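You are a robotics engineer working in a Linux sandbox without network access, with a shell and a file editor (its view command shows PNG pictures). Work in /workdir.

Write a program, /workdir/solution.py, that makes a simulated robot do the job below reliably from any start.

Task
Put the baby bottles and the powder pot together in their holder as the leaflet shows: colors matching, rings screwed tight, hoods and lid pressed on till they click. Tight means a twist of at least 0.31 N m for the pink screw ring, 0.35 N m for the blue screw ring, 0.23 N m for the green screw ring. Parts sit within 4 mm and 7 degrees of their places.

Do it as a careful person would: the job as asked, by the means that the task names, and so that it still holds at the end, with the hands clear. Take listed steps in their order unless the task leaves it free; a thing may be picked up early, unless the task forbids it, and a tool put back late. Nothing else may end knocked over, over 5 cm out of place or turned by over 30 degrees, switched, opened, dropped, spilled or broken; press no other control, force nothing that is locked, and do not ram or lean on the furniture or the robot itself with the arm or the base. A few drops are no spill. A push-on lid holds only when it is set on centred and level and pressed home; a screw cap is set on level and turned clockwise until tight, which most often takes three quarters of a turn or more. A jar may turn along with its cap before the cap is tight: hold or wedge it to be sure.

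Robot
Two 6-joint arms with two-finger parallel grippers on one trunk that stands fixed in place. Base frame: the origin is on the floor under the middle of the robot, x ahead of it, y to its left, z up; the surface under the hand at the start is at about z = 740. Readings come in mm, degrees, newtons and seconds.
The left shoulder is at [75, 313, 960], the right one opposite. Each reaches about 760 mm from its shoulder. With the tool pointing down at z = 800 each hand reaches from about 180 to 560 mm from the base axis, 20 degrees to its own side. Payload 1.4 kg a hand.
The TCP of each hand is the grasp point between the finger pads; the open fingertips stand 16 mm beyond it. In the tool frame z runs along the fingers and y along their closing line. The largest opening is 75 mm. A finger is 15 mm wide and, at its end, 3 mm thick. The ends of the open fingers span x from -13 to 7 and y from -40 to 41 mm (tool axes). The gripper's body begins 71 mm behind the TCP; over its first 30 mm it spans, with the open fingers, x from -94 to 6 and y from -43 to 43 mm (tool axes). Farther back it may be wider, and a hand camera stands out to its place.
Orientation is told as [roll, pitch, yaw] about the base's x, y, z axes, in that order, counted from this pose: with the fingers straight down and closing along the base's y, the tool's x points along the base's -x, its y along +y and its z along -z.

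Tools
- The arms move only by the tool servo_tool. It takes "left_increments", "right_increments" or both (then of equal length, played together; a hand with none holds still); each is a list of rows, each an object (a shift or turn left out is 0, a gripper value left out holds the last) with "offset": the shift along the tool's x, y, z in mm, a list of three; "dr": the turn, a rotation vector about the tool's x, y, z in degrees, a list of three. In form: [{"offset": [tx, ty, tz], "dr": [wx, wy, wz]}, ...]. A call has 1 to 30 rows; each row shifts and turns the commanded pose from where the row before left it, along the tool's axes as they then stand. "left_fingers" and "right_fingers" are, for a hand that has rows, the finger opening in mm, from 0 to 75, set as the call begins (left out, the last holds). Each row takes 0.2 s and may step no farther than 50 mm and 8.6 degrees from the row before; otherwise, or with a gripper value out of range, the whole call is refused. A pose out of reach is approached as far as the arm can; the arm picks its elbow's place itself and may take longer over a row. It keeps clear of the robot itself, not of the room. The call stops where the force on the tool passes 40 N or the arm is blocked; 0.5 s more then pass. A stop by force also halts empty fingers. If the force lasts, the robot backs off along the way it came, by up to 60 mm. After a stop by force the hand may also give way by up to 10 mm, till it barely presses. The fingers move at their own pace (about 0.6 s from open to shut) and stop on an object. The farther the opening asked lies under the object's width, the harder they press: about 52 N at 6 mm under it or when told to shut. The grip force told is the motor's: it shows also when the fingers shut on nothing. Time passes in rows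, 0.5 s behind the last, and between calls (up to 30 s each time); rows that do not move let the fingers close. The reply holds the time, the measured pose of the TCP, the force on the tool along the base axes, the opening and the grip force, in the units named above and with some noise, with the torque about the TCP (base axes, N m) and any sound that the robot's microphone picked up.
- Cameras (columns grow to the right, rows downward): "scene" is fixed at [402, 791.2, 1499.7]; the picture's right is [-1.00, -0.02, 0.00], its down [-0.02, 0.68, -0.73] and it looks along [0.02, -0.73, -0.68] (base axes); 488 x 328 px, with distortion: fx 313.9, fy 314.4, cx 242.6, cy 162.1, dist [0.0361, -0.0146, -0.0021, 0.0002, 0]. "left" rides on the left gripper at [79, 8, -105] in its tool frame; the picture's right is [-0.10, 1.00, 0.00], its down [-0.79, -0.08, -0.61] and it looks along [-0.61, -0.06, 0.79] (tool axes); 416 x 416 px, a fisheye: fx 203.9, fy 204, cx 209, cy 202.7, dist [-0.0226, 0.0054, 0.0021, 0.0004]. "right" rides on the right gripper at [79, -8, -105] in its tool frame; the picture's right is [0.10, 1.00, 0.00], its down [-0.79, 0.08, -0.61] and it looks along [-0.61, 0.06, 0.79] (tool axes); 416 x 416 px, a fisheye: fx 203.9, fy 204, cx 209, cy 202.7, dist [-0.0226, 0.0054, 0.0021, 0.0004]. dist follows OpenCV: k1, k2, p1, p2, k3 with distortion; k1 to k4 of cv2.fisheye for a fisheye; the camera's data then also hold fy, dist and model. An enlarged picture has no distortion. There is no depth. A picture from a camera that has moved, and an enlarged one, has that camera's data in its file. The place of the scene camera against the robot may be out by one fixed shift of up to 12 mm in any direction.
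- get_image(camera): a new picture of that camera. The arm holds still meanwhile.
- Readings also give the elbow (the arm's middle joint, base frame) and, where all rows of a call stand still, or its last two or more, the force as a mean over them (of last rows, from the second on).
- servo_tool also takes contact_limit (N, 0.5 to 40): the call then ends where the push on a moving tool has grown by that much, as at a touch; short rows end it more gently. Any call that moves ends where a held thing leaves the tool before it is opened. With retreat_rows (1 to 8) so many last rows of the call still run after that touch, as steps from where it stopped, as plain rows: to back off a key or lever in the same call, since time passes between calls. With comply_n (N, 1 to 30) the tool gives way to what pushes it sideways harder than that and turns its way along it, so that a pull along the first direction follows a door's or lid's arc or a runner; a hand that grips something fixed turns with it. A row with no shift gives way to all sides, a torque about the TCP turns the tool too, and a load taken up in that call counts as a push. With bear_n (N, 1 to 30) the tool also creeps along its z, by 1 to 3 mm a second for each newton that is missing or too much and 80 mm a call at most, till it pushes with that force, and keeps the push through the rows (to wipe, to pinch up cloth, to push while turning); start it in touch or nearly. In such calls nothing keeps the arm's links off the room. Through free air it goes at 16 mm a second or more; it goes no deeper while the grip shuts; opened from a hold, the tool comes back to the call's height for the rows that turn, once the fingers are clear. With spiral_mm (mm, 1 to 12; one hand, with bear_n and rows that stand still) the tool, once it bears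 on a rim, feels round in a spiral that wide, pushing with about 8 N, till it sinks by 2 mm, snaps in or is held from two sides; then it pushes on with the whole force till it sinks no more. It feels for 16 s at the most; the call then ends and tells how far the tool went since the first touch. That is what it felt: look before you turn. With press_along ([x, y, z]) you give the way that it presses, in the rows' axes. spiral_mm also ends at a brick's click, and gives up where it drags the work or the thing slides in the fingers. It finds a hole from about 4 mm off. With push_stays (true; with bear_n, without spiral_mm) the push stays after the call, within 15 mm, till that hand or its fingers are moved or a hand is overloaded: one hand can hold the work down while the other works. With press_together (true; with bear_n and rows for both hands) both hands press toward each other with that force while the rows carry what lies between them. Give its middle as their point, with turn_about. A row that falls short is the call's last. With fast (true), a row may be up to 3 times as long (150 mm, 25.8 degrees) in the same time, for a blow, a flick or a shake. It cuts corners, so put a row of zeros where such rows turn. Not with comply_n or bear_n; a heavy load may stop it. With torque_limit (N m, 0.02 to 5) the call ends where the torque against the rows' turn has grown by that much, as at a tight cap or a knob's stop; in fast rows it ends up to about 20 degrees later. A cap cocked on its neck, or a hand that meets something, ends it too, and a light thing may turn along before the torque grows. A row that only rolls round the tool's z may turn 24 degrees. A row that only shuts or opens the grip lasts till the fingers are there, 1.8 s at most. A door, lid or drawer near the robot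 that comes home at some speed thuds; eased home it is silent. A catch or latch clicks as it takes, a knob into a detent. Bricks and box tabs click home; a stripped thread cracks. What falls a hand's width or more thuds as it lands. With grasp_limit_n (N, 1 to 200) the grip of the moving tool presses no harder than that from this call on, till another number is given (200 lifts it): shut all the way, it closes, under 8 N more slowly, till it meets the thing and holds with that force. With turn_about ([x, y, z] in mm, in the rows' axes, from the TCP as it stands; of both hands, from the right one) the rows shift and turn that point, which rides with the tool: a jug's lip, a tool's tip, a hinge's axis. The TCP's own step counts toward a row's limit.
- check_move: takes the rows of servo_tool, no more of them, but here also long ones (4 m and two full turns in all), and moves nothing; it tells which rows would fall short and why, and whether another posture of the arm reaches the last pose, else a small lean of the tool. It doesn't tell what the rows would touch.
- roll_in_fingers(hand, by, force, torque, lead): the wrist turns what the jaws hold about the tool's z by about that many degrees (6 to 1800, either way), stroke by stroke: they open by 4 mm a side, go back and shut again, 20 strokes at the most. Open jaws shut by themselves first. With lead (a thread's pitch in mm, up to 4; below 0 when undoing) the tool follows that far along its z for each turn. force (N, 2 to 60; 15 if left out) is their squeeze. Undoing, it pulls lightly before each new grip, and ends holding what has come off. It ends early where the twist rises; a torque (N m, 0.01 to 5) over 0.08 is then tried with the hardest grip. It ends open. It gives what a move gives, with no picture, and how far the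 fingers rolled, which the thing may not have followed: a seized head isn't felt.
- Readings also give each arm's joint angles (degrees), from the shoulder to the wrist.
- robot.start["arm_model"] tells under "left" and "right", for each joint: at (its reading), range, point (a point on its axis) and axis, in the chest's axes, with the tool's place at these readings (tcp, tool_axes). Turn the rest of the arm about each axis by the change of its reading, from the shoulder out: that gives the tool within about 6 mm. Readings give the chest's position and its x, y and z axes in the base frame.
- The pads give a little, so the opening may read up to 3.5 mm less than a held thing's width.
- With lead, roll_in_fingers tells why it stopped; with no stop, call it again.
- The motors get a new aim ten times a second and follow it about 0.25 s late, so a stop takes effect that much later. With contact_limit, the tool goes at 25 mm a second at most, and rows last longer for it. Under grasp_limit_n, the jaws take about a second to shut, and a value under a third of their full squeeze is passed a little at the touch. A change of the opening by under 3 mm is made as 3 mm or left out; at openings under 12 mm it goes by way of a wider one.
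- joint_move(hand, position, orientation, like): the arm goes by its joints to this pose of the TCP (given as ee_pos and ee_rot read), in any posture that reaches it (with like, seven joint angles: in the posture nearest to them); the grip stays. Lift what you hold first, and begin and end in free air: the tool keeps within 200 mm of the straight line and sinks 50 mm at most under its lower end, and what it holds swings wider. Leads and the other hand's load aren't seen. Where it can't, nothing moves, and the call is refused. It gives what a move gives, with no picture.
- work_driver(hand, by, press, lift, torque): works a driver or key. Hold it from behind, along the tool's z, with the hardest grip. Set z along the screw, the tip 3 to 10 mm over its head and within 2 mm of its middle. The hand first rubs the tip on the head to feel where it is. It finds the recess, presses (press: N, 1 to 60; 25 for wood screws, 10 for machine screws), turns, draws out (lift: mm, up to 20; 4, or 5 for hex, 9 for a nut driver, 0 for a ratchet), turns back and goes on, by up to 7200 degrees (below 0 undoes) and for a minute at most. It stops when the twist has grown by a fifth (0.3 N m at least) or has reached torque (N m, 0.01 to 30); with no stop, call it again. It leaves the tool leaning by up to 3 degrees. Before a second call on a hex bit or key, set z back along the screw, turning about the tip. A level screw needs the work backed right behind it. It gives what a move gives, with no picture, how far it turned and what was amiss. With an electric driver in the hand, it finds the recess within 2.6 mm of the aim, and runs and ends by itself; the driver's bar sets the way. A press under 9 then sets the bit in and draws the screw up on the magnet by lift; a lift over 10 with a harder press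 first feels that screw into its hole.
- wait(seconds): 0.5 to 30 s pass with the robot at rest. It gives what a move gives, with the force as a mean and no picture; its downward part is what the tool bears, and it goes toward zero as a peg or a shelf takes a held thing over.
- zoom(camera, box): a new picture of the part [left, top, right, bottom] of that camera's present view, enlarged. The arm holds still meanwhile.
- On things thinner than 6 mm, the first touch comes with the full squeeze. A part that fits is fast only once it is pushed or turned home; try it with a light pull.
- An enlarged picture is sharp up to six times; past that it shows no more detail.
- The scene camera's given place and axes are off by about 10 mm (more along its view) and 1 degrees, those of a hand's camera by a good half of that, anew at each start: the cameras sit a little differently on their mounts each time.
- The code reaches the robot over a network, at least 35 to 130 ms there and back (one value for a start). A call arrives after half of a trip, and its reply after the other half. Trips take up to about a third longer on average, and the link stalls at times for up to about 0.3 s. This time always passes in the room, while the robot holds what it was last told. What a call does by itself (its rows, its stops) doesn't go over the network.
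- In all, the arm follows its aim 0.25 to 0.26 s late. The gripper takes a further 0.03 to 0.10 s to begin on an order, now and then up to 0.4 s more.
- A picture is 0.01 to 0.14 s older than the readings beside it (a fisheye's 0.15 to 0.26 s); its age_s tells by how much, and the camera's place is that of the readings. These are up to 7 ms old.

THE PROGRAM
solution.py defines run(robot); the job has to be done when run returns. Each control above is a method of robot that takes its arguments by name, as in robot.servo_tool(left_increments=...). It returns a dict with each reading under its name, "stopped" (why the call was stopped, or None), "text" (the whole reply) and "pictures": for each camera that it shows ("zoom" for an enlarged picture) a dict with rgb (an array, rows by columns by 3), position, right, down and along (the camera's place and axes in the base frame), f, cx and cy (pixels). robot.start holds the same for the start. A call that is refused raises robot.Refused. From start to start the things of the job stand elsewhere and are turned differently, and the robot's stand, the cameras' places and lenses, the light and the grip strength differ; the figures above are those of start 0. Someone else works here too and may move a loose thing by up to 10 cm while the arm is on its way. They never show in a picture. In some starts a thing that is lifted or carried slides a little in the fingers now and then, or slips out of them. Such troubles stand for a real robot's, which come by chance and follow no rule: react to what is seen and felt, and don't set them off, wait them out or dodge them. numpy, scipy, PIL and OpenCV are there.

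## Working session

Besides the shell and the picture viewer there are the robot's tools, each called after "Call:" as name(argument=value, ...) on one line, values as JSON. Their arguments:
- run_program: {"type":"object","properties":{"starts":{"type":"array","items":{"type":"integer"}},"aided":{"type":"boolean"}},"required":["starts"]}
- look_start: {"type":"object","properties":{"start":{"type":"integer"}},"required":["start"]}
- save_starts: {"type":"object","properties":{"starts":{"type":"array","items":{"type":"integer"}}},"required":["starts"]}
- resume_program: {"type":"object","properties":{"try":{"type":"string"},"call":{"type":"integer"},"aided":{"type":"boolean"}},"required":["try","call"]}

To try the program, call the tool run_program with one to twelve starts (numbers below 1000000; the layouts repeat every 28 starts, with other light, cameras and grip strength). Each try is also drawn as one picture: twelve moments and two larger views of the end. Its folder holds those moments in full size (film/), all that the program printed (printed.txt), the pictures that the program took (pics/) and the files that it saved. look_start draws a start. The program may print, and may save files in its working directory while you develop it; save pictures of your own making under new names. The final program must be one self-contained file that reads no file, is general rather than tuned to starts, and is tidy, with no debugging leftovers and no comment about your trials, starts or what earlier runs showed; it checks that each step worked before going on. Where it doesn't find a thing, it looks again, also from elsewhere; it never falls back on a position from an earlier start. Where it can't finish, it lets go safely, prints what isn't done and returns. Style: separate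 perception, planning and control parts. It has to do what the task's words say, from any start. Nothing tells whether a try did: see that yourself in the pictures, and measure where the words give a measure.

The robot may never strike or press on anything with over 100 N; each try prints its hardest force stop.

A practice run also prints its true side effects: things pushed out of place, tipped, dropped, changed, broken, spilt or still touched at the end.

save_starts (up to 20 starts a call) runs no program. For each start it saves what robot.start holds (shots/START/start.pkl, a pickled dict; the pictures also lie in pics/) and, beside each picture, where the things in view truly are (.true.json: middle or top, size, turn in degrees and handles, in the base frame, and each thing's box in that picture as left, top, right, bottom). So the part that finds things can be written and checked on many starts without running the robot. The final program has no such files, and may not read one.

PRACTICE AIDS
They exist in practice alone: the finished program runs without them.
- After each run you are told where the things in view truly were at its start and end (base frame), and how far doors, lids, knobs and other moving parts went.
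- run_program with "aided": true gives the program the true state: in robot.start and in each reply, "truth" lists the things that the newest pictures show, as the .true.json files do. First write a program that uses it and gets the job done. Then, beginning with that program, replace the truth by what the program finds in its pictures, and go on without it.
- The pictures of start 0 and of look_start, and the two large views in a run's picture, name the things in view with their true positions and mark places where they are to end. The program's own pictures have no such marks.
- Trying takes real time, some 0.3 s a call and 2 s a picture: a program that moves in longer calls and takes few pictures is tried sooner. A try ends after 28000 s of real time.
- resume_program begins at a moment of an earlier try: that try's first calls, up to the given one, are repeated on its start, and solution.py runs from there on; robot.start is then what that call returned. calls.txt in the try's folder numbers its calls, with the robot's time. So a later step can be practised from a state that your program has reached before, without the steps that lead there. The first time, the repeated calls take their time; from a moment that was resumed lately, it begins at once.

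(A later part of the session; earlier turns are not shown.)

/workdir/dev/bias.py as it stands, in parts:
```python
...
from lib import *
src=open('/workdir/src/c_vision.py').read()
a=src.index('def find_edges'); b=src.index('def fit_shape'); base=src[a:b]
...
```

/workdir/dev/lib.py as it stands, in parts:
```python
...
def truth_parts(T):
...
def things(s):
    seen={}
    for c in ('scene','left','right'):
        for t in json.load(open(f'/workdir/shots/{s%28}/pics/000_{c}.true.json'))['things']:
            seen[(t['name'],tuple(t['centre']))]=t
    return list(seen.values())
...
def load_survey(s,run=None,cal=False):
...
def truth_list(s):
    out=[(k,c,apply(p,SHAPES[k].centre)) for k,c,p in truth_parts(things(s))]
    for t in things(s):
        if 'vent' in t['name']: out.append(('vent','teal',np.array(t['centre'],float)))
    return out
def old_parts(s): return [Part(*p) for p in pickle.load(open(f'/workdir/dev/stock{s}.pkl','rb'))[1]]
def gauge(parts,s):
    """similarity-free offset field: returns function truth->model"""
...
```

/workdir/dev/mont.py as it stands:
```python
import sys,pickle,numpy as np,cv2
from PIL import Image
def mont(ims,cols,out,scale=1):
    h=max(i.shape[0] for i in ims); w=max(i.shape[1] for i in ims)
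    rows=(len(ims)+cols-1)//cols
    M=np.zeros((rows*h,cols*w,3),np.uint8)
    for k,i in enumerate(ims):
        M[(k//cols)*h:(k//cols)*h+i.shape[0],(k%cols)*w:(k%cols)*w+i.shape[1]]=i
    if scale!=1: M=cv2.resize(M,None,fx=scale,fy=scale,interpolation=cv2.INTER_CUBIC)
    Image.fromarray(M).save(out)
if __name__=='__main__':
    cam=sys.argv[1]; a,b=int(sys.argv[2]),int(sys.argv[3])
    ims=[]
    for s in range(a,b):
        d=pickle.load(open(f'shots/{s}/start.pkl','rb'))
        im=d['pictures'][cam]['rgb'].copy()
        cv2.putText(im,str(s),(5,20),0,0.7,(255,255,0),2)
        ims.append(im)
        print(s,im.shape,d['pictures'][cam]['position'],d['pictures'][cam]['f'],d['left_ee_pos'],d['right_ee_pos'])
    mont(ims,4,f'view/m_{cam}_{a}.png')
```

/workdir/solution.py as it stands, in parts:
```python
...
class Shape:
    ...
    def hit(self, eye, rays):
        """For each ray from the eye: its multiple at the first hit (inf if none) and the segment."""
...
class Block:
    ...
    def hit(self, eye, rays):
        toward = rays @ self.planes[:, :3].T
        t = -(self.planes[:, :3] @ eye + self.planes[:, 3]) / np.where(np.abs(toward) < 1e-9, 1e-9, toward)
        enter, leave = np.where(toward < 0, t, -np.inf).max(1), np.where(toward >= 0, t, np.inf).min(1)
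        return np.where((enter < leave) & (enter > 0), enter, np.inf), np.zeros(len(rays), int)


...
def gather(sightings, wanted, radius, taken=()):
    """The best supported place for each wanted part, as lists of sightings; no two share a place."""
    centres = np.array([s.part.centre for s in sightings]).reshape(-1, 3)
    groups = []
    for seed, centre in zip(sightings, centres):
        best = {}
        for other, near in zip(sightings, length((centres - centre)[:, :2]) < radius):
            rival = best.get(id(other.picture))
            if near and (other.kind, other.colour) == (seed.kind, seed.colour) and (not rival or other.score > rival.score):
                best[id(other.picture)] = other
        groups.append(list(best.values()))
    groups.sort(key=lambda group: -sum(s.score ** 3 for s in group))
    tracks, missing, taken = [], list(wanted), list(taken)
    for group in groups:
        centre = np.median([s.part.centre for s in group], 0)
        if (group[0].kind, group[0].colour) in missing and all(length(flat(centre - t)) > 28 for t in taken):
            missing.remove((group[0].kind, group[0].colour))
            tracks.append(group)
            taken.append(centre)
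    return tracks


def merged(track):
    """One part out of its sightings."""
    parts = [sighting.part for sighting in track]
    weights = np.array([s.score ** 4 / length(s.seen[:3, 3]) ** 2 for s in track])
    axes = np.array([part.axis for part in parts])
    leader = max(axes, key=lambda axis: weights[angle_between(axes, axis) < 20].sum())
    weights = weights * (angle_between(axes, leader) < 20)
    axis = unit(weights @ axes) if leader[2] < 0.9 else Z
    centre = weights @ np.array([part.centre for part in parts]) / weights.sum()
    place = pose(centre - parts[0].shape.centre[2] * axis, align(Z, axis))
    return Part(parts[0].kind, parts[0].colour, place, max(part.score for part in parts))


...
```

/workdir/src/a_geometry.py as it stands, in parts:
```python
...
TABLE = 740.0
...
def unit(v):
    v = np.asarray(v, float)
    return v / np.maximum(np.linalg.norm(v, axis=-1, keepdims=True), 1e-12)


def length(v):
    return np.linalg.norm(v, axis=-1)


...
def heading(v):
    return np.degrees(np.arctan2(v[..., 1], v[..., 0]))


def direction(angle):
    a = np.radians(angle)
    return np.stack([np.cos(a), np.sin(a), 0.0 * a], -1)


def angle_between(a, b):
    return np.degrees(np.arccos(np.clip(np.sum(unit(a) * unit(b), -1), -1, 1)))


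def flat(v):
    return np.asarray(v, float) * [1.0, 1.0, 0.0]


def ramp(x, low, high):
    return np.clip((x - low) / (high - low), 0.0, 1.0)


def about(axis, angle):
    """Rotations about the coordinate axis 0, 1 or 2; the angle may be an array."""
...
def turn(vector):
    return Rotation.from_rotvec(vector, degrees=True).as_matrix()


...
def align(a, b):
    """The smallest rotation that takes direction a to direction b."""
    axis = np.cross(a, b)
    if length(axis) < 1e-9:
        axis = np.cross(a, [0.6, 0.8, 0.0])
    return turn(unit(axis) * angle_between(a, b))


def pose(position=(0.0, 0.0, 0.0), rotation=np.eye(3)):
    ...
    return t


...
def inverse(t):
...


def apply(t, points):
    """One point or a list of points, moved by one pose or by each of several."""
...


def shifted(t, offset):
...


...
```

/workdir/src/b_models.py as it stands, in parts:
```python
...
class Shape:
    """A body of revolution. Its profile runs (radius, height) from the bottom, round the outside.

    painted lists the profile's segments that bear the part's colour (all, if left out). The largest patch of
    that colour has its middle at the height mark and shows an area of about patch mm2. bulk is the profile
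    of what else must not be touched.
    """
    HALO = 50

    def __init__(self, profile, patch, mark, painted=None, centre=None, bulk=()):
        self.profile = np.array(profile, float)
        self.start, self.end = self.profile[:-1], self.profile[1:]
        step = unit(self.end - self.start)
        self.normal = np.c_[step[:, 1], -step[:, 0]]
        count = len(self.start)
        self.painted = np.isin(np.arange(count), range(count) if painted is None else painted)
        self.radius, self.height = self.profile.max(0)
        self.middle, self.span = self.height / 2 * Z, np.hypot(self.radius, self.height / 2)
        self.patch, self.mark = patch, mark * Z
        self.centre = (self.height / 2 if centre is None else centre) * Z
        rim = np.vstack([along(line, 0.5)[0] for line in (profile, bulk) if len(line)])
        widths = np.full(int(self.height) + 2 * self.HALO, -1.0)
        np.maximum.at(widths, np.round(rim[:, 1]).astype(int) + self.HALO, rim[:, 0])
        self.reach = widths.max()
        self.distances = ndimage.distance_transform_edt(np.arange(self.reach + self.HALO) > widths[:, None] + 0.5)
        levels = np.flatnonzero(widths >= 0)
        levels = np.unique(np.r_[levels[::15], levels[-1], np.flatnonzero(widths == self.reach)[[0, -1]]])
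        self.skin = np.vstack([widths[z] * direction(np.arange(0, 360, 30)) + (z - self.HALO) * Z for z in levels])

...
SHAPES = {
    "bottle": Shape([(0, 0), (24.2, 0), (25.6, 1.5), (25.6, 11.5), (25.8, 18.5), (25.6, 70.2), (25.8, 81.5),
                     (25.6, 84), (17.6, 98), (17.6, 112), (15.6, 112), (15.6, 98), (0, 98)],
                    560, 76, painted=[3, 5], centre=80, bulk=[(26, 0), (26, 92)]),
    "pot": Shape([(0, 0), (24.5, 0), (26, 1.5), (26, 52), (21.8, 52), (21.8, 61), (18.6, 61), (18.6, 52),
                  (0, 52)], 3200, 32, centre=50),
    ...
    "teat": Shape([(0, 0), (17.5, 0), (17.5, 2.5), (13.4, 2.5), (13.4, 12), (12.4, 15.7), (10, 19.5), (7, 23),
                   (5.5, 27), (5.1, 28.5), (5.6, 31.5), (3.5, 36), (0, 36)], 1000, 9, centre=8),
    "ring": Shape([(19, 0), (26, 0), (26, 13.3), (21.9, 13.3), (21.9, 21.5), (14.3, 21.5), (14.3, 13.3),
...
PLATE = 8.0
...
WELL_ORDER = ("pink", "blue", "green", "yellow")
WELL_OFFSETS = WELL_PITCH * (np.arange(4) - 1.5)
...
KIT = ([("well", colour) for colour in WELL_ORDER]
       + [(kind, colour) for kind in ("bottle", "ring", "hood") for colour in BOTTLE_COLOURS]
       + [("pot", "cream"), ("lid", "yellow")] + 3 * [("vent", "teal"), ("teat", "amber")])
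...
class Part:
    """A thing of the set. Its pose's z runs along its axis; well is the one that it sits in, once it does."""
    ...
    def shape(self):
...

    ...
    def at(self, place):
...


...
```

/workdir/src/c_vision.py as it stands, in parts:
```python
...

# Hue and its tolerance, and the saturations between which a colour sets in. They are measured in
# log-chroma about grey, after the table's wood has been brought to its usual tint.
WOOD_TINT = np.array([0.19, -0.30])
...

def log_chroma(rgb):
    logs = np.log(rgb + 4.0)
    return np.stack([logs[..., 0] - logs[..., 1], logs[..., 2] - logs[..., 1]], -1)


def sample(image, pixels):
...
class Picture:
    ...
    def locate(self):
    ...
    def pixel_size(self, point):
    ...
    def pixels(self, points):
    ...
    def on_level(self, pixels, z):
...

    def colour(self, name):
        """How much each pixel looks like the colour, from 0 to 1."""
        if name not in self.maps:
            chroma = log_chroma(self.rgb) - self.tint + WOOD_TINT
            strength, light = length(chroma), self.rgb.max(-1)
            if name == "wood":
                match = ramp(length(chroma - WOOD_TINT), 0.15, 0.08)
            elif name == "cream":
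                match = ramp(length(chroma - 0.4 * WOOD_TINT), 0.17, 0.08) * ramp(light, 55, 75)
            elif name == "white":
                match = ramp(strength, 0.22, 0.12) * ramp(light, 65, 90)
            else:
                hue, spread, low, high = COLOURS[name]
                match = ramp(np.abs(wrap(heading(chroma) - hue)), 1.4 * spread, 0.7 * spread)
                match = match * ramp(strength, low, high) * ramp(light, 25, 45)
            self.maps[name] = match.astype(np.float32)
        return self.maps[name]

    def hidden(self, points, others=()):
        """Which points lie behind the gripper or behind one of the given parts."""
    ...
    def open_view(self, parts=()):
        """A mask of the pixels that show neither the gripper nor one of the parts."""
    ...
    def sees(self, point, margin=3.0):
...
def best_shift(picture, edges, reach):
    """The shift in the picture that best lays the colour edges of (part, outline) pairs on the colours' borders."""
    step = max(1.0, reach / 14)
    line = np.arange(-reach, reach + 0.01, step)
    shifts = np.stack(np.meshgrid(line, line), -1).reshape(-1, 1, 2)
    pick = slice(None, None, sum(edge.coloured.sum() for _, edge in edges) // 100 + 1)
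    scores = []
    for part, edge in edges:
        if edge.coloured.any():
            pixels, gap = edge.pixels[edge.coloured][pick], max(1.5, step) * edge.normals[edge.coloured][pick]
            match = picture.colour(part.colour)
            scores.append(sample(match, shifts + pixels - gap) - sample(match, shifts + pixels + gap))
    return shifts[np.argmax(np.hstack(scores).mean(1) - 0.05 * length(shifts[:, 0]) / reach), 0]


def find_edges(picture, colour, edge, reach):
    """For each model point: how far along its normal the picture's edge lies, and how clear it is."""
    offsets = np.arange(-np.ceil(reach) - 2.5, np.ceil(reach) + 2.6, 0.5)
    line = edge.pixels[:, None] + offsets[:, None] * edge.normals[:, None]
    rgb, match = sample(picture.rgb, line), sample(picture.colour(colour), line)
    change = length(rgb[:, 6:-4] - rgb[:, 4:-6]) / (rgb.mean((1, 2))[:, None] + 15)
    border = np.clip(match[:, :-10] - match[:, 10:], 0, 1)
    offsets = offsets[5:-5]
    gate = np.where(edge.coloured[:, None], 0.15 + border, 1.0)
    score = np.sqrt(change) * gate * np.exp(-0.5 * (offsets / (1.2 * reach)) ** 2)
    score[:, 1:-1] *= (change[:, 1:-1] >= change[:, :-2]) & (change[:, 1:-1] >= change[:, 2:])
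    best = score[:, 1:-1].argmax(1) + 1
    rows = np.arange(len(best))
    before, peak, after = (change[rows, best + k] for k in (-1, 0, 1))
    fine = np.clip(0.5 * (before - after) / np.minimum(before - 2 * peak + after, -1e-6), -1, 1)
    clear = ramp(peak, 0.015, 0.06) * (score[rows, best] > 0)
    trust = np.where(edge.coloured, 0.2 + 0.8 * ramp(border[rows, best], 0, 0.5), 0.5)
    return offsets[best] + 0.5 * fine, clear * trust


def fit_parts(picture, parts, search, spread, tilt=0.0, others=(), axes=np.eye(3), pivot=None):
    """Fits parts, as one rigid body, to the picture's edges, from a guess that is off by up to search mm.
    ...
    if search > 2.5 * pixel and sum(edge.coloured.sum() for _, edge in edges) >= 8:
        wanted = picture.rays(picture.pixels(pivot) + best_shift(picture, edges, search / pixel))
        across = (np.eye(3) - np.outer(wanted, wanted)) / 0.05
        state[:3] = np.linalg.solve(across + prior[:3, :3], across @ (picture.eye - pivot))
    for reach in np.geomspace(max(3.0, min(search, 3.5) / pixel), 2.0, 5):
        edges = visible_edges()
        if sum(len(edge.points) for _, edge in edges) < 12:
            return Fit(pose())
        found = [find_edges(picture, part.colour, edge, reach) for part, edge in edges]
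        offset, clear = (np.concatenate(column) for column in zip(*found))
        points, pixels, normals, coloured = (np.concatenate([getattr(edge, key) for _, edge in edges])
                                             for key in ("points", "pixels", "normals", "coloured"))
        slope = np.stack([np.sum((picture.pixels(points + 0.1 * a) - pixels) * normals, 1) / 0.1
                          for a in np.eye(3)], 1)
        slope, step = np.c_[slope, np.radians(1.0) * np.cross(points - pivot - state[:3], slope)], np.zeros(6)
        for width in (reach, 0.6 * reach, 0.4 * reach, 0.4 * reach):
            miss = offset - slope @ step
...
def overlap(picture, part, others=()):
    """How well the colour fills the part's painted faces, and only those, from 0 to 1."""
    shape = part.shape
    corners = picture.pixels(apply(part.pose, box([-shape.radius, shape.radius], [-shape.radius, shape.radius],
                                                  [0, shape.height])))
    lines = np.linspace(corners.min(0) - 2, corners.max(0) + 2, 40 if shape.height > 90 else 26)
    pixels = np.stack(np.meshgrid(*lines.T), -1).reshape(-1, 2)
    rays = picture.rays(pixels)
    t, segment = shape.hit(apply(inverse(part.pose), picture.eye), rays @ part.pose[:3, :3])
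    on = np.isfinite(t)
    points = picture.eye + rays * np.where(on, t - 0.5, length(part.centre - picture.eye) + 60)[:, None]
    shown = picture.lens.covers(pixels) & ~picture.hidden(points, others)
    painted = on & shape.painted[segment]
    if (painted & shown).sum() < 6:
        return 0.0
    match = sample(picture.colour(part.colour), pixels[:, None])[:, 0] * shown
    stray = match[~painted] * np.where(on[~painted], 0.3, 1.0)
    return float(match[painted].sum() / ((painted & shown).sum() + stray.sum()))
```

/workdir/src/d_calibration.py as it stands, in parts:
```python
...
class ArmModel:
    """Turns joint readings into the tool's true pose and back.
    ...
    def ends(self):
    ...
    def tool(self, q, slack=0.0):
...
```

View /workdir/view/a.png

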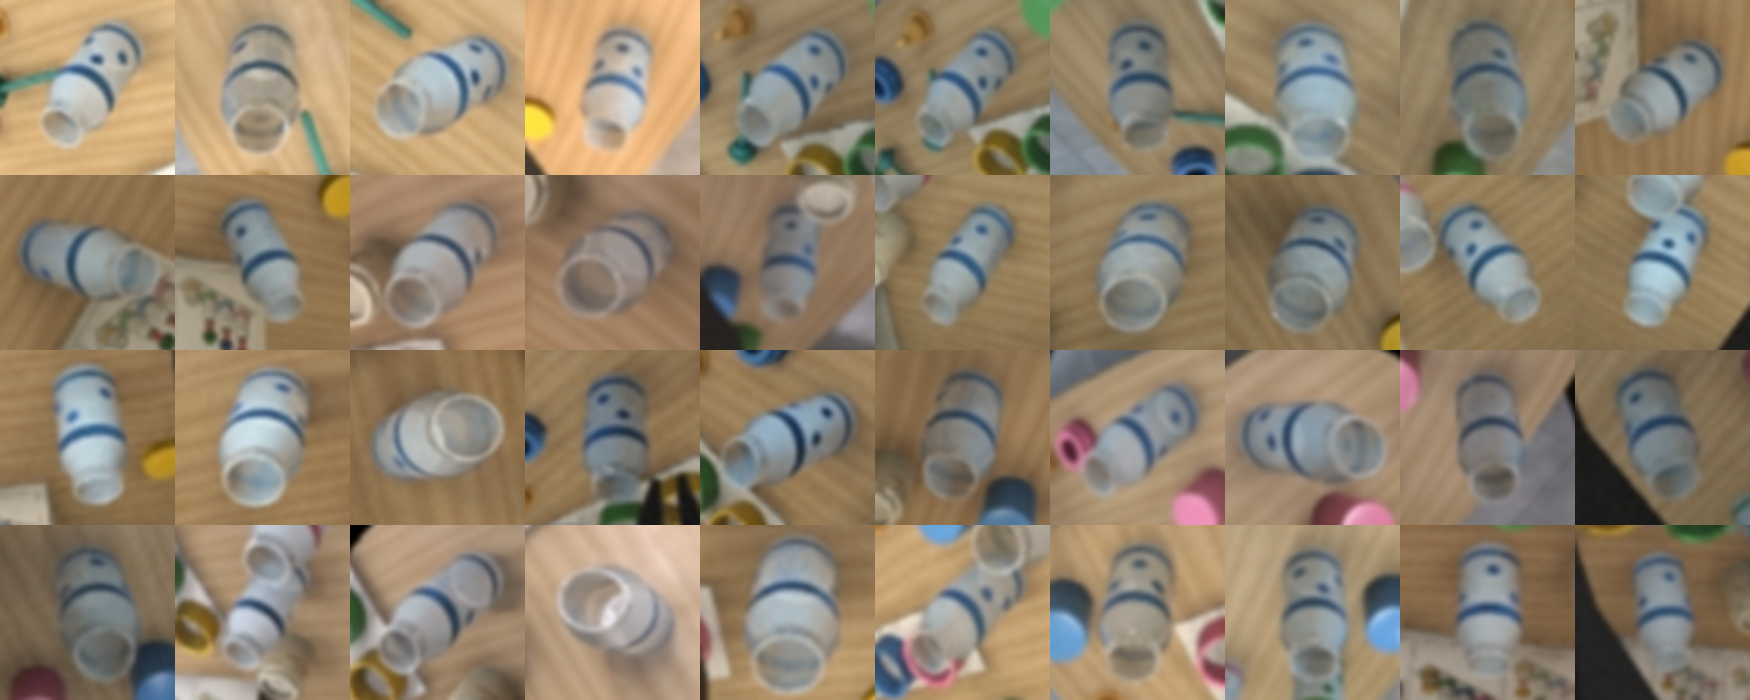

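```bash
cd /workdir; python3 - <<'E'
import re
p='src/b_models.py'; s=open(p).read()
s=s.replace('''    that colour has its middle at the height mark and shows an area of about patch mm2. bulk is the profile
    of what else must not be touched.
''','''    that colour has its middle at the height mark and shows an area of about patch mm2; vivid tells how
    saturated it looks. bulk is the profile of what else must not be touched.
''')
s=s.replace("painted=None, centre=None, bulk=()):","painted=None, centre=None, bulk=(), vivid=1.0):")
s=s.replace("self.patch, self.mark = patch, mark * Z","self.patch, self.mark, self.vivid = patch, mark * Z, vivid")
s=s.replace("bulk=[(26, 0), (26, 92)]),","bulk=[(26, 0), (26, 92)], vivid=0.6),")
open(p,'w').write(s)
p='src/c_vision.py'; s=open(p).read()
s=s.replace('''    def colour(self, name):
        """How much each pixel looks like the colour, from 0 to 1."""
        if name not in self.maps:''','''    def paint(self, part):
        return self.colour(part.colour, part.shape.vivid)

    def colour(self, name, vivid=1.0):
        """How much each pixel looks like the colour, from 0 to 1."""
        if (name, vivid) not in self.maps:''')
s=s.replace("ramp(strength, low, high) * ramp(light, 25, 45)","ramp(strength / vivid, low, high) * ramp(light, 25, 45)")
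s=s.replace('''            self.maps[name] = match.astype(np.float32)
        return self.maps[name]''','''            self.maps[name, vivid] = match.astype(np.float32)
        return self.maps[name, vivid]''')
s=s.replace('''            elif name == "white":
                match = ramp(strength, 0.22, 0.12) * ramp(light, 65, 90)''','''            elif name == "grey":
                match = ramp(strength, 0.4, 0.25)''')
s=s.replace("match = picture.colour(part.colour)\n","match = picture.paint(part)\n")
s=s.replace("def find_edges(picture, colour, edge, reach):","def find_edges(picture, part, edge, reach):").replace("sample(picture.colour(colour), line)","sample(picture.paint(part), line)")
s=s.replace("find_edges(picture, part.colour, edge, reach)","find_edges(picture, part, edge, reach)").replace("sample(picture.colour(part.colour), pixels[:, None])","sample(picture.paint(part), pixels[:, None])")
open(p,'w').write(s)
p='src/a_geometry.py'; s=open(p).read()
s=s.replace('''    axis = np.cross(a, b)
    if length(axis) < 1e-9:
        axis = np.cross(a, [0.6, 0.8, 0.0])
    return turn(unit(axis) * angle_between(a, b))''','''    return turn(unit(np.cross(a, b) + [1e-10, 0, 0]) * angle_between(a, b)[..., None])''')
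open(p,'w').write(s)
E
cat > src/e_search.py <<'E'


# =============================================================================
# Perception: finding the parts
# =============================================================================

# The ways in which a part rests: the tilt of its axis and the height of its origin over the table.
USUAL_RESTS = {"well": [(0, PLATE)], "vent": [(81, 3.6), (0, 10)]}
FALLEN_RESTS = {"bottle": [(90, 25.8)], "pot": [(90, 26)], "hood": [(90, 26), (180, 45)], "teat": [(110, 16.4)],
                "ring": [(90, 26), (180, 21.5)], "lid": [(180, 12)]}


@dataclass
class Sighting:
    """A part as one picture shows it, in the camera's frame."""
    picture: Picture
    kind: str
    colour: str
    seen: np.ndarray
    score: float

    @property
    def part(self):
        return Part(self.kind, self.colour, self.picture.camera @ self.seen)


def resting_pose(spot, azimuth, tilt, height):
    return pose(flat(spot) + (TABLE + height) * Z, about(2, azimuth) @ about(1, tilt))


def patches(picture, part, view):
    """The middle of each patch that has the part's colour and about its size, and that may lie on the table."""
    _, _, stats, middles = cv2.connectedComponentsWithStats(((picture.paint(part) > 0.5) & view).astype(np.uint8))
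    for middle, count in zip(middles[1:], stats[1:, cv2.CC_STAT_AREA]):
        spot = picture.on_level(middle, TABLE + part.shape.mark[2] * (part.kind != "vent"))
        size = count * picture.pixel_size(spot) ** 2 / part.shape.patch
        if count >= 12 and 0.2 < size < 2.6 and 100 < spot[0] < 900 and abs(spot[1]) < 950:
            yield middle


def guesses(picture, part, middle, rests):
    """The ways in which the part may rest so that its colour shows at the given pixel."""
    for tilt, height in rests:
        lying = 0 < tilt < 180
        for azimuth in range(0, 360, 15) if lying else [0]:
            rest = resting_pose(np.zeros(3), azimuth, tilt, height)
            mark = apply(rest, part.shape.mark)
            spot = picture.on_level(middle, mark[2])
            bulge = 0.0 if lying or part.shape.painted.all() else 0.75 * part.shape.radius
            yield part.at(shifted(rest, spot - mark + bulge * unit(flat(spot - picture.eye))))


def judge(picture, part, search, others=(), loose=6.0):
    """Fits a part near a guess and scores the fit from 0 to 1; loose tells how far its height may be off."""
    tilt = (3, 3, 10) if abs(part.axis[2]) < 0.9 else 0
    fit = fit_parts(picture, [part], search, (30, 30, loose), tilt, others)
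    found = part.at(fit.motion @ part.pose)
    score = np.sqrt(fit.quality * overlap(picture, found, others)) * ramp(fit.share, 0.3, 0.7)
    return Sighting(picture, part.kind, part.colour, inverse(picture.camera) @ found.pose, float(score))


def detect(picture, wanted, known=(), fallen=False):
    """All that looks like one of the wanted (kind, colour) pairs and is none of the known parts."""
    found, view = [], picture.open_view(known)
    for kind, colour in sorted(set(wanted)):
        part = Part(kind, colour, pose())
        rests = USUAL_RESTS.get(kind, [(0, 0)]) + fallen * FALLEN_RESTS.get(kind, [])
        for middle in patches(picture, part, view):
            rough = [(overlap(picture, guess, known), guess) for guess in guesses(picture, part, middle, rests)]
            rough.sort(key=lambda item: -item[0])
            found += [judge(picture, guess, 14.0, known) for score, guess in rough[:1 + 3 * fallen] if score > 0.12]
    return [sighting for sighting in found if sighting.score > 0.3]


def calibrate(pictures, tracks):
    """Adjusts the arm models so that all sightings of each part agree, and tells where the parts' centres lie."""
    models = list({picture.model.hand: picture.model for picture in pictures}.values())
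    sightings = [sighting for track in tracks for sighting in track]
    owner = np.repeat(np.arange(len(tracks)), [len(track) for track in tracks])
    hands = np.array([s.picture.model.hand for s in sightings])
    q, slack = (np.array([getattr(s.picture, key) for s in sightings]) for key in ("q", "slack"))
    seen = np.array([apply(s.seen, SHAPES[s.kind].centre) for s in sightings])
    distance = length(seen)[:, None]
    doubt = np.array([[2.0 if s.kind in ("teat", "vent", "well") else 1.0] for s in sightings])
    spots = np.array([np.median([s.part.centre for s in track], 0) for track in tracks])
    kinds = [track[0].kind for track in tracks]
    levels = np.array([TABLE + SHAPES[kind].centre[2] + PLATE * (kind == "well") for kind in kinds])
    loose = np.array([100.0 if kind == "vent" else 0.5 for kind in kinds])
    size = len(ArmModel.USUAL)
    known = {}

    def cameras(model, terms):
        if (model.hand, terms.tobytes()) not in known:
            model.errors = model.USUAL + model.SPREAD * terms
            known[model.hand, terms.tobytes()] = model.tool(q, slack) @ model.mount * (hands == model.hand)[:, None, None]
        return known[model.hand, terms.tobytes()]

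    def misfit(x):
        terms, centres = x[:len(models) * size], spots + x[len(models) * size:].reshape(-1, 3)
        camera = sum(cameras(model, own) for model, own in zip(models, terms.reshape(-1, size)))
        expected = apply(inverse(camera), centres[owner][:, None])[:, 0]
        across = (unit(expected) - unit(seen)) * distance / (0.5 + 0.0015 * distance) / np.sqrt(doubt)
        deep = (length(expected)[:, None] / distance - 1) / (0.025 * doubt ** 2)
        return np.concatenate([across.ravel(), deep.ravel(), (centres[:, 2] - levels) / loose, terms])

    x = np.concatenate([(m.errors - m.USUAL) / m.SPREAD for m in models] + [np.zeros(spots.size)])
    for loss, scale in (("soft_l1", 3.0), ("cauchy", 2.5)):
        x = least_squares(misfit, x, loss=loss, f_scale=scale, max_nfev=25, ftol=1e-4).x
        known.clear()
    for model, terms in zip(models, x[:len(models) * size].reshape(-1, size)):
        model.errors = model.USUAL + model.SPREAD * terms
    for picture in pictures:
        picture.locate()
    return spots + x[len(models) * size:].reshape(-1, 3)


def gather(sightings, wanted, radius):
    """The best supported place for each wanted part, as lists of sightings; no two share a place."""
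    centres = np.array([s.part.centre for s in sightings]).reshape(-1, 3)
    groups = []
    for seed, centre in zip(sightings, centres):
        near = [s for s, gap in zip(sightings, length(flat(centres - centre)))
                if gap < radius and (s.kind, s.colour) == (seed.kind, seed.colour)]
        groups.append(list({id(s.picture): s for s in sorted(near, key=lambda s: s.score)}.values()))
    groups.sort(key=lambda group: -sum(s.score ** 4 for s in group))
    tracks, missing, taken = [], list(wanted), []
    for group in groups:
        centre = np.median([s.part.centre for s in group], 0)
        if (group[0].kind, group[0].colour) in missing and all(length(flat(centre - t)) > 28 for t in taken):
            missing.remove((group[0].kind, group[0].colour))
            tracks.append(group)
            taken.append(centre)
    return tracks


def merged(track, centre=None):
    """One part out of its sightings."""
    parts = [sighting.part for sighting in track]
    weights = np.array([s.score ** 4 / length(s.seen[:3, 3]) ** 2 for s in track])
    axes = np.array([part.axis for part in parts])
    leader = max(axes, key=lambda axis: weights[angle_between(axes, axis) < 20].sum())
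    weights = weights * (angle_between(axes, leader) < 20)
    axis = unit(weights @ axes) if leader[2] < 0.9 else Z
    centre = weights @ np.array([part.centre for part in parts]) / weights.sum() if centre is None else centre
    return parts[0].at(pose(centre - parts[0].shape.centre[2] * axis, align(Z, axis)))


def holder_wells(middle, azimuth):
    return [Part("well", colour, resting_pose(middle + offset * direction(azimuth), azimuth, 0, PLATE))
            for colour, offset in zip(WELL_ORDER, WELL_OFFSETS)]


def holder_through(wells):
    """All wells of the holder, from two or more of them that agree; none if there are no such."""
    for count in (4, 3, 2):
        for some in itertools.combinations(wells, count):
            offsets = np.array([WELL_OFFSETS[WELL_ORDER.index(well.colour)] for well in some])
            feet = np.array([flat(well.foot) for well in some])
            azimuth = heading((offsets - offsets.mean()) @ feet)
            middles = feet - np.outer(offsets, direction(azimuth))
            if np.ptp(offsets) > 0 and length(middles - middles.mean(0)).max() < 7:
                return holder_wells(middles.mean(0), azimuth)
    return []


def take_stock(pictures):
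    """Calibrates the arms on the survey's pictures and tells where the parts are."""
    sightings = [sighting for picture in pictures for sighting in detect(picture, KIT)]
    single = [item for item in KIT if KIT.count(item) == 1]
    for wanted, radius, least in ((single, 60.0, 0.55), (KIT, 20.0, 0.5)):
        tracks = gather([s for s in sightings if s.score > least], wanted, radius)
        calibrate(pictures, [track for track in tracks if len(track) > 1])
    parts = [merged(track) for track in gather(sightings, KIT + 2 * [("teat", "amber")], 16.0)]
    sightings = [judge(picture, part, 5.0, [other for other in parts if other is not part], 1.5)
                 for part in parts for picture in pictures
                 if length(part.centre - picture.eye) < 620 and picture.sees(part.centre)]
    tracks = [track for track in gather([s for s in sightings if s.score > 0.42], KIT, 16.0) if len(track) > 1]
    parts = [merged(track, centre) for track, centre in zip(tracks, calibrate(pictures, tracks))]
    return holder_through([p for p in parts if p.kind == "well"]) + [p for p in parts if p.kind != "well"]
E
cat > dev/t7.py <<'E'
from lib import *
for s in map(int,sys.argv[1:]):
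    t=time.time(); arms,pics=load_survey(s); parts=take_stock(pics); G=gauge(parts,s)
    pickle.dump(({h:(a.model.errors,a.model.mount) for h,a in arms.items()},[(p.kind,p.colour,p.pose) for p in parts]),open(f'/workdir/dev/stock{s}.pkl','wb'))
    missing=list(KIT)
    for p in parts: missing.remove((p.kind,p.colour))
    bad=[];errs=[]
    for k,c,x in truth_list(s):
        x=apply(G,x); d=[length(((apply(p.pose,50*Z) if k=='vent' else p.centre)-x)[:2]) for p in parts if (p.kind,p.colour)==(k,c)]
        e=min(d+[999]); errs.append(min(e,10))
        if e>6: bad.append((c,k,round(e)))
    print(s,'%.0fs'%(time.time()-t),'missing',missing,'bad',bad,'err %.1f'%np.mean(errs),'vents',[(round(angle_between(p.axis,Z)),round(p.centre[2])) for p in parts if p.kind=='vent'],flush=True)
E
cd dev; export OMP_NUM_THREADS=1 OPENBLAS_NUM_THREADS=1; (python3 t7.py $(seq 0 13) > o1.txt 2>&1 &) ; python3 t7.py $(seq 14 27) > o2.txt 2>&1; sleep 10; cat o1.txt o2.txt
```

```text
0 34s missing [] bad [] err 0.9 vents [(81, 758), (77, 760), (80, 758)]
1 34s missing [] bad [] err 0.9 vents [(83, 757), (80, 758), (88, 757)]
2 34s missing [] bad [] err 0.7 vents [(82, 757), (81, 758), (80, 759)]
3 35s missing [] bad [] err 1.8 vents [(80, 756), (79, 758), (78, 757)]
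4 29s missing [] bad [] err 0.9 vents [(78, 758), (82, 757), (79, 756)]
5 27s missing [] bad [] err 1.4 vents [(77, 758), (81, 758), (85, 758)]
6 26s missing [('bottle', 'blue')] bad [('amber', 'teat', 85), ('blue', 'bottle', 999)] err 1.7 vents [(82, 759), (84, 756), (73, 766)]
7 24s missing [] bad [] err 1.4 vents [(78, 756), (82, 758), (80, 755)]
8 26s missing [] bad [('amber', 'teat', 196)] err 2.0 vents [(82, 759), (85, 758), (81, 759)]
9 25s missing [] bad [] err 1.3 vents [(84, 757), (0, 835), (84, 757)]
10 27s missing [] bad [] err 1.0 vents [(78, 759), (78, 758), (82, 757)]
11 27s missing [('pot', 'cream')] bad [('cream', 'pot', 999)] err 1.6 vents [(82, 759), (80, 757), (82, 759)]
12 29s missing [] bad [] err 1.7 vents [(80, 758), (82, 757), (77, 755)]
13 24s missing [] bad [] err 0.9 vents [(79, 757), (85, 756), (78, 755)]
14 36s missing [] bad [] err 1.3 vents [(78, 757), (78, 755), (78, 755)]
15 33s missing [] bad [] err 0.9 vents [(79, 757), (76, 758), (85, 757)]
16 32s missing [] bad [] err 1.5 vents [(83, 758), (78, 758), (0, 836)]
17 36s missing [] bad [] err 1.8 vents [(79, 759), (78, 757), (87, 756)]
18 28s missing [] bad [('amber', 'teat', 260)] err 1.1 vents [(80, 758), (83, 758), (85, 759)]
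19 28s missing [] bad [] err 0.9 vents [(90, 757), (83, 757), (89, 758)]
20 27s missing [] bad [] err 1.1 vents [(77, 756), (85, 757), (79, 757)]
21 26s missing [] bad [] err 0.8 vents [(79, 759), (84, 758), (92, 756)]
22 27s missing [] bad [] err 0.8 vents [(79, 758), (86, 758), (84, 758)]
23 27s missing [] bad [] err 1.0 vents [(79, 757), (0, 836), (79, 756)]
24 26s missing [('vent', 'teal')] bad [('teal', 'vent', 306)] err 1.6 vents [(84, 757), (84, 755)]
25 28s missing [] bad [] err 0.9 vents [(79, 757), (83, 758), (82, 757)]
26 28s missing [] bad [] err 0.8 vents [(79, 758), (84, 758), (82, 759)]
27 26s missing [] bad [] err 1.0 vents [(78, 757), (81, 757), (78, 758)]
```

```bash
cd /workdir/dev; cat > miss.py <<'E'
from lib import *
ims=[]
for s,kind,col in [(6,'bottle','blue'),(6,'teat','amber'),(8,'teat','amber'),(11,'pot','cream'),(18,'teat','amber'),(24,'vent','teal')]:
    arms,pics=load_survey(s,cal=True); P=old_parts(s); G=gauge(P,s)
    T=[apply(G,x) for k,c,x in truth_list(s) if (k,c)==(kind,col)]
    mine=[p for p in P if (p.kind,p.colour)==(kind,col)]
    spots=[x for x in T if min([length(x-p.centre) for p in mine]+[999])>45]+[p.centre for p in mine if min(length(x-p.centre) for x in T)>45]
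    for x in spots:
        near=sorted([p for p in pics if p.sees(x,10) and not p.hidden(x[None])[0]],key=lambda p:length(p.eye-x))[:7]; row=[]; sc=[]
        for pic in near:
            u,v=pic.pixels(x); im=cv2.resize(cv2.getRectSubPix(pic.rgb,(60,60),(float(u),float(v))).clip(0,255).astype(np.uint8),None,fx=2.5,fy=2.5,interpolation=cv2.INTER_CUBIC)
            d=[q.score for q in detect(pic,[(kind,col)]) if length(q.part.centre-x)<50]
            cv2.putText(im,'%d %.2f'%(s,max(d+[0])),(2,12),0,0.45,(255,255,0)); row.append(im)
        print(s,kind,x.round())
        ims+=row+[0*row[0]]*(7-len(row))
mont(ims,7,'/workdir/view/a.png')
E
python3 miss.py
```

```text
6 bottle [333. 155. 820.]
6 teat [ 249. -262.  748.]
6 teat [308. 603. 748.]
8 teat [ 226. -236.  748.]
8 teat [303. 504. 748.]
11 pot [727. 115. 790.]
18 teat [ 260. -517.  748.]
18 teat [307. 518. 748.]
24 vent [ 366. -298.  752.]
```

View /workdir/view/a.png

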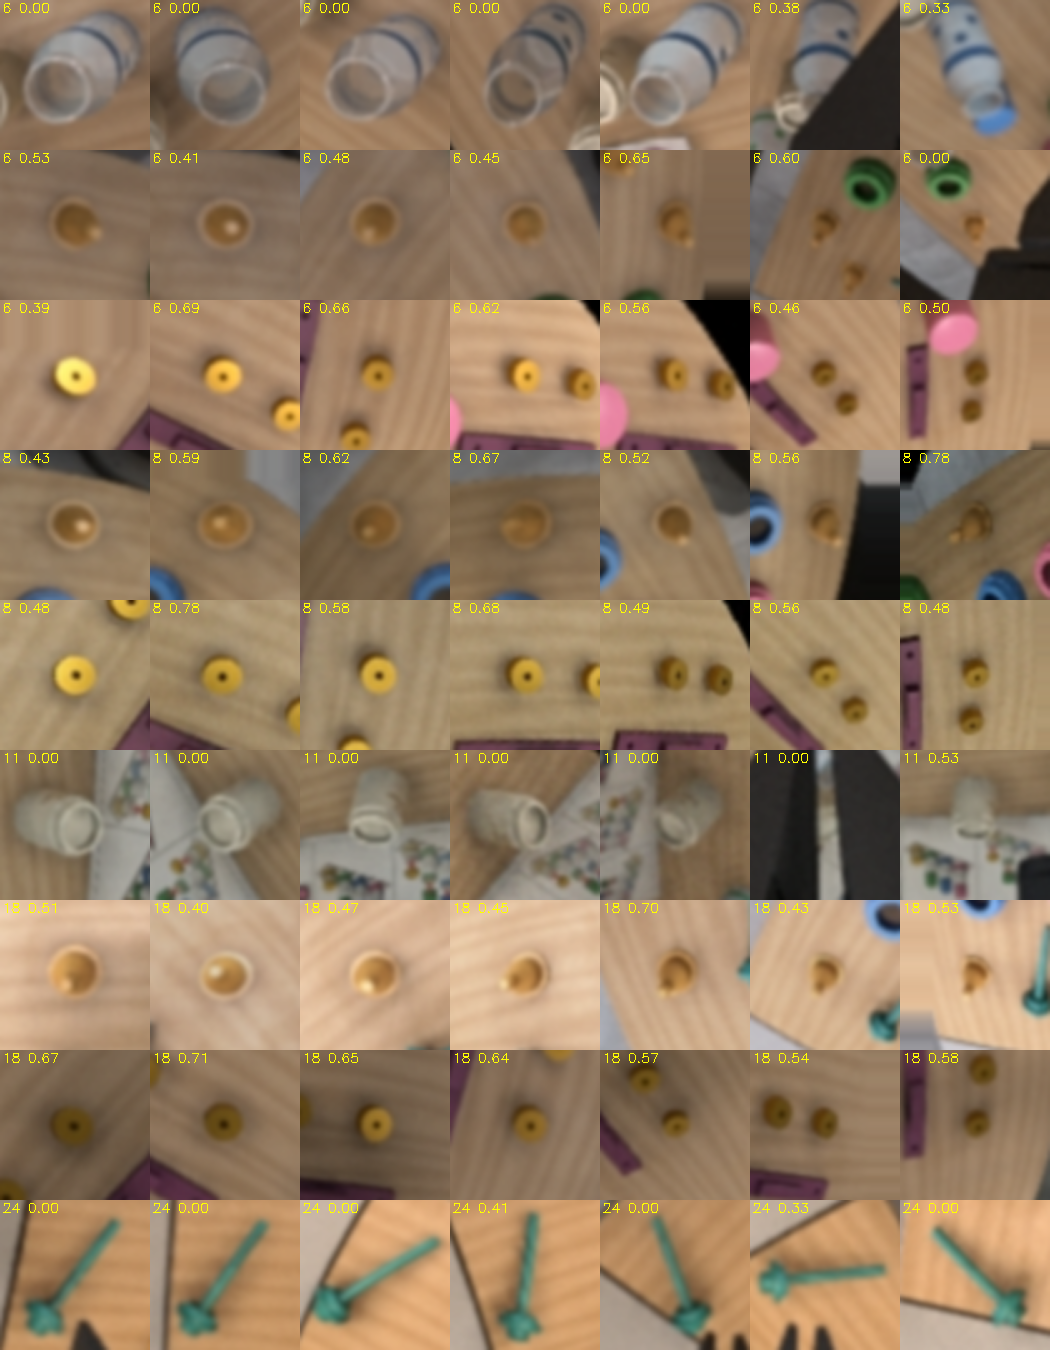

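```bash
cd /workdir/dev; cat > hue.py <<'E'
from lib import *
import collections
R=collections.defaultdict(list); tints={}
for s in range(28):
    arms,pics=load_survey(s,cal=True); P=old_parts(s); G=gauge(P,s)
    for k,c,p in truth_parts(things(s)):
        if k=='bottle' and not any((q.kind,q.colour)==(k,c) for q in P): P.append(Part(k,c,G@p))
    if s==24: 
        pass
    for h,a in arms.items(): tints[s,h]=a.tint
    for part in P:
        per=collections.defaultdict(list)
        for pic in pics:
            if not pic.sees(part.centre,20) or length(pic.eye-part.centre)>520: continue
            px=pic.pixels(part.skin); g=np.stack(np.meshgrid(*np.linspace(px.min(0),px.max(0),24).T),-1).reshape(-1,2)
            ok=np.ones(len(g),bool)
            for d in ([0,0],[1.2,0],[-1.2,0],[0,1.2],[0,-1.2]):
                rays=pic.rays(g+d); t,seg=part.shape.hit(apply(inverse(part.pose),pic.eye),rays@part.pose[:3,:3]); ok&=np.isfinite(t)&part.shape.painted[seg]
                if part.kind=='teat': ok&=seg>2
            if ok.sum()<4: continue
            pts=pic.eye+rays[ok]*(t[ok]-.5)[:,None]; vis=~pic.hidden(pts,[q for q in P if q is not part])
            if vis.sum()<4: continue
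            rgb=sample(pic.rgb,g[ok][vis][:,None])[:,0]; ch=np.median(log_chroma(rgb)-pic.tint+WOOD_TINT,0)
            per[pic.model.hand].append(np.r_[ch,np.median(rgb.max(1))])
        for h,v in per.items():
            m=np.median(v,0); kind=part.kind
            if kind=='teat' and part.centre[1]>450: kind='disc'
            R[kind,part.colour].append([heading(m)%360 if part.colour!='pink' else heading(m),length(m[:2]),m[2],s,h=='left',*pic.tint*0+arms[h].tint,m[0],m[1]])
for k in sorted(R,key=lambda k:k[::-1]):
    r=np.array(R[k]); print('%-18s'%str(k),len(r),'hue',np.percentile(r[:,0],[0,5,50,95,100]).round(),'str',np.percentile(r[:,1],[0,5,50,95,100]),'light',np.percentile(r[:,2],[0,50]).round(), 'corr tint',np.corrcoef(r[:,0],length(r[:,5:7]))[0,1].round(2))
T=np.array(list(tints.values())); print(np.percentile(T,[0,10,50,90,100],axis=0)); print([(k,v.round(2)) for k,v in tints.items() if k[0] in(6,24)])
pickle.dump(dict(R),open('hue.pkl','wb'))
E
python3 hue.py
```

```text
('disc', 'amber')  3 hue [285. 285. 286. 286. 286.] str [0.96 0.96 0.99 1.04 1.05] light [115. 181.] corr tint -0.71
('teat', 'amber')  105 hue [294. 294. 296. 299. 301.] str [0.4  0.65 0.72 0.77 0.85] light [ 97. 154.] corr tint 0.13
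('bottle', 'blue') 42 hue [136. 137. 142. 148. 158.] str [0.22 0.27 0.41 0.51 0.53] light [ 74. 113.] corr tint -0.32
('hood', 'blue')   37 hue [138. 140. 142. 146. 151.] str [0.3  0.34 0.4  0.48 0.5 ] light [ 88. 155.] corr tint -0.41
('ring', 'blue')   32 hue [135. 137. 142. 144. 144.] str [0.32 0.36 0.52 0.61 0.66] light [ 96. 134.] corr tint -0.34
('well', 'blue')   52 hue [128. 130. 137. 139. 148.] str [0.24 0.33 0.41 0.47 0.5 ] light [ 59. 100.] corr tint -0.3
('pot', 'cream')   42 hue [263. 290. 294. 300. 301.] str [0.18 0.18 0.21 0.25 0.29] light [115. 146.] corr tint 0.36
('bottle', 'green') 41 hue [217. 218. 226. 235. 239.] str [0.43 0.45 0.53 0.64 0.72] light [ 73. 100.] corr tint -0.03
('hood', 'green')  43 hue [228. 229. 235. 237. 239.] str [0.56 0.58 0.63 0.68 0.69] light [ 98. 144.] corr tint 0.27
('ring', 'green')  37 hue [228. 228. 231. 235. 243.] str [0.48 0.59 0.78 0.83 0.85] light [ 64. 112.] corr tint 0.26
('well', 'green')  50 hue [226. 227. 232. 236. 246.] str [0.56 0.58 0.63 0.69 0.77] light [57. 88.] corr tint 0.27
('bottle', 'pink') 48 hue [ 5.  8. 15. 22. 24.] str [0.24 0.35 0.47 0.52 0.56] light [ 92. 130.] corr tint 0.25
('hood', 'pink')   36 hue [ 8.  9. 12. 15. 16.] str [0.42 0.46 0.53 0.55 0.56] light [147. 191.] corr tint -0.02
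('ring', 'pink')   39 hue [ 7. 13. 15. 16. 16.] str [0.51 0.52 0.62 0.69 0.78] light [116. 148.] corr tint -0.14
('well', 'pink')   51 hue [ 8. 10. 12. 15. 16.] str [0.45 0.52 0.57 0.62 0.64] light [ 98. 122.] corr tint -0.19
('vent', 'teal')   100 hue [183. 184. 187. 194. 203.] str [0.35 0.47 0.57 0.7  0.83] light [ 61. 103.] corr tint 0.03
('lid', 'yellow')  39 hue [276. 280. 281. 284. 284.] str [0.81 0.89 1.18 1.34 1.46] light [145. 200.] corr tint -0.09
('well', 'yellow') 42 hue [280. 284. 285. 289. 291.] str [0.74 0.77 0.85 0.97 1.03] light [ 92. 125.] corr tint 0.21
[[ 0.11 -0.37]
 [ 0.13 -0.34]
 [ 0.18 -0.3 ]
 [ 0.21 -0.23]
 [ 0.23 -0.2 ]]
[((6, 'left'), array([ 0.21, -0.27], dtype=float32)), ((6, 'right'), array([ 0.19, -0.23], dtype=float32)), ((24, 'left'), array([ 0.22, -0.35], dtype=float32)), ((24, 'right'), array([ 0.15, -0.31], dtype=float32))]
```

```bash
cd /workdir; python3 - <<'E'
p='src/c_vision.py'; s=open(p).read()
a=s.index("# Hue and its tolerance"); b=s.index("def log_chroma")
s=s[:a]+'''# Hue and its tolerance, and the saturations at which a colour begins and ends. They are measured in
# log-chroma about grey, after the table's wood has been brought to its usual tint.
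WOOD_TINT = np.array([0.19, -0.30])
COLOURS = {"pink": (14, 30, 0.24, 9), "blue": (143, 22, 0.25, 9), "teal": (191, 20, 0.28, 9),
           "green": (232, 22, 0.28, 9), "yellow": (283, 14, 0.62, 9), "amber": (298, 11, 0.53, 0.95)}


'''+s[b:]
s=s.replace('''                match = match * ramp(strength / vivid, low, high) * ramp(light, 25, 45)''','''                match *= ramp(strength / vivid - low, -0.09, 0.09) * ramp(strength - high, 0.09, -0.09)
                match *= ramp(light, 25, 45)''')
s=s.replace("length(chroma - 0.4 * WOOD_TINT), 0.17, 0.08)","length(chroma - 0.45 * WOOD_TINT), 0.16, 0.08)")
open(p,'w').write(s)
p='src/b_models.py'; s=open(p).read()
s=s.replace("(3.5, 36), (0, 36)], 1000, 9, centre=8),","(3.5, 36), (0, 36)], 700, 11, painted=range(3, 12), centre=8),")
open(p,'w').write(s)
p='src/e_search.py'; s=open(p).read()
a=s.index("def patches("); b=s.index("def guesses(")
s=s[:a]+'''def patches(picture, part, view, thorough):
    """For each patch of the part's colour: its middle, or pixels all over it where it is larger than the part."""
    mask = ((picture.paint(part) > 0.5) & view).astype(np.uint8)
    count, labels, stats, middles = cv2.connectedComponentsWithStats(mask)
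    for label in np.flatnonzero(stats[1:, cv2.CC_STAT_AREA] >= 12) + 1:
        pixel = picture.pixel_size(picture.on_level(middles[label], TABLE + 30))
        size = stats[label, cv2.CC_STAT_AREA] * pixel ** 2 / part.shape.patch
        seeds = middles[label][None][:int(0.2 < size < 2.6)]
        if size > 1.5 and thorough:
            step = int(12 / pixel) + 1
            seeds = np.vstack([seeds, step * np.argwhere(labels[::step, ::step] == label)[:, ::-1]])
        spots = picture.on_level(seeds, TABLE + 30)
        yield seeds[(spots[:, 0] > 100) & (spots[:, 0] < 900) & (np.abs(spots[:, 1]) < 950)]


'''+s[b:]
a=s.index("def detect("); b=s.index("def calibrate(")
s=s[:a]+'''def detect(picture, wanted, known=(), thorough=False, fallen=False):
    """All that looks like one of the wanted (kind, colour) pairs and is none of the known parts."""
    found, view = [], picture.open_view(known)
    for kind, colour in sorted(set(wanted)):
        part = Part(kind, colour, pose())
        rests = USUAL_RESTS.get(kind, [(0, 0)]) + fallen * FALLEN_RESTS.get(kind, [])
        for seeds, rest in itertools.product(patches(picture, part, view, thorough), rests):
            if 0 < rest[0] < 180 and len(seeds) > 8:
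                seeds = seeds[::len(seeds) // 8]
            rough = [(overlap(picture, guess), guess) for seed in seeds for guess in guesses(picture, part, seed, *rest)]
            rough.sort(key=lambda item: -item[0])
            found += [judge(picture, guess, 14.0, known) for score, guess in rough[:1 + 3 * thorough] if score > 0.12]
    return [sighting for sighting in found if sighting.score > 0.3]


'''+s[b:]
a=s.index("def guesses("); b=s.index("def judge(")
s=s[:a]+'''def guesses(picture, part, pixel, tilt, height):
    """The ways in which the part may rest at a tilt so that its colour shows at the pixel."""
    lying = 0 < tilt < 180
    for azimuth in range(0, 360, 15) if lying else [0]:
        rest = resting_pose(np.zeros(3), azimuth, tilt, height)
        mark = apply(rest, part.shape.mark)
        spot = picture.on_level(pixel, mark[2])
        bulge = 0.75 * part.shape.radius * (part.kind == "bottle" and not lying)
        yield part.at(shifted(rest, spot - mark + bulge * unit(flat(spot - picture.eye))))


'''+s[b:]
a=s.index("def take_stock(")
s=s[:a]+'''def cross_check(pictures, parts, known=()):
    """Sightings of the parts in all the pictures that should show them."""
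    sightings = [judge(picture, part, 5.0, [*known, *(p for p in parts if length(p.centre - part.centre) > 40)], 1.5)
                 for part in parts for picture in pictures
                 if length(part.centre - picture.eye) < 620 and picture.sees(part.centre)]
    return [sighting for sighting in sightings if sighting.score > 0.42]


def seek(pictures, wanted, known, fallen):
    """Those of the wanted parts on which two or more of the pictures agree."""
    sightings = [s for picture in pictures for s in detect(picture, wanted, known, True, fallen)]
    leads = [merged(track) for track in gather(sightings, 4 * wanted, 16.0)]
    sightings = [sighting for lead in leads for sighting in cross_check(pictures, [lead], known)]
    return [merged(track) for track in gather(sightings, wanted, 16.0) if len(track) > 1]


def lacking(parts):
    wanted = list(KIT)
    for part in parts:
        wanted.remove((part.kind, part.colour))
    return wanted


def take_stock(pictures):
    """Calibrates the arms on the survey's pictures and tells where the parts are."""
    sightings = [sighting for picture in pictures for sighting in detect(picture, KIT)]
    single = [item for item in KIT if KIT.count(item) == 1]
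    for wanted, radius, least in ((single, 60.0, 0.55), (KIT, 20.0, 0.5)):
        tracks = gather([s for s in sightings if s.score > least], wanted, radius)
        calibrate(pictures, [track for track in tracks if len(track) > 1])
    leads = [merged(track) for track in gather(sightings, KIT + 2 * [("teat", "amber")], 16.0)]
    tracks = [track for track in gather(cross_check(pictures, leads), KIT, 16.0) if len(track) > 1]
    parts = [merged(track, centre) for track, centre in zip(tracks, calibrate(pictures, tracks))]
    parts = holder_through([p for p in parts if p.kind == "well"]) + [p for p in parts if p.kind != "well"]
    return parts + seek(pictures, lacking(parts), parts, False)
'''
s=s.replace("    count, labels, stats","    _, labels, stats")
open(p,'w').write(s)
E
cd dev; export OMP_NUM_THREADS=1 OPENBLAS_NUM_THREADS=1; (python3 t7.py 6 11 14 15 > o1.txt 2>&1 &) ; python3 t7.py 8 18 24 27 > o2.txt 2>&1; sleep 20; cat o1.txt o2.txt
```

```text
6 22s missing [] bad [] err 0.7 vents [(82, 759), (84, 756), (73, 765)]
11 42s missing [] bad [] err 1.0 vents [(80, 757), (82, 759), (81, 758)]
14 27s missing [] bad [] err 1.2 vents [(78, 758), (78, 756), (76, 754)]
15 26s missing [] bad [] err 1.1 vents [(79, 758), (85, 757), (77, 758)]
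8 23s missing [] bad [] err 1.3 vents [(82, 759), (86, 758), (81, 758)]
18 24s missing [] bad [] err 0.6 vents [(81, 758), (84, 759), (86, 759)]
24 27s missing [] bad [] err 1.2 vents [(83, 758), (86, 759), (80, 757)]
27 28s missing [] bad [] err 0.9 vents [(78, 757), (81, 757), (78, 758)]
```

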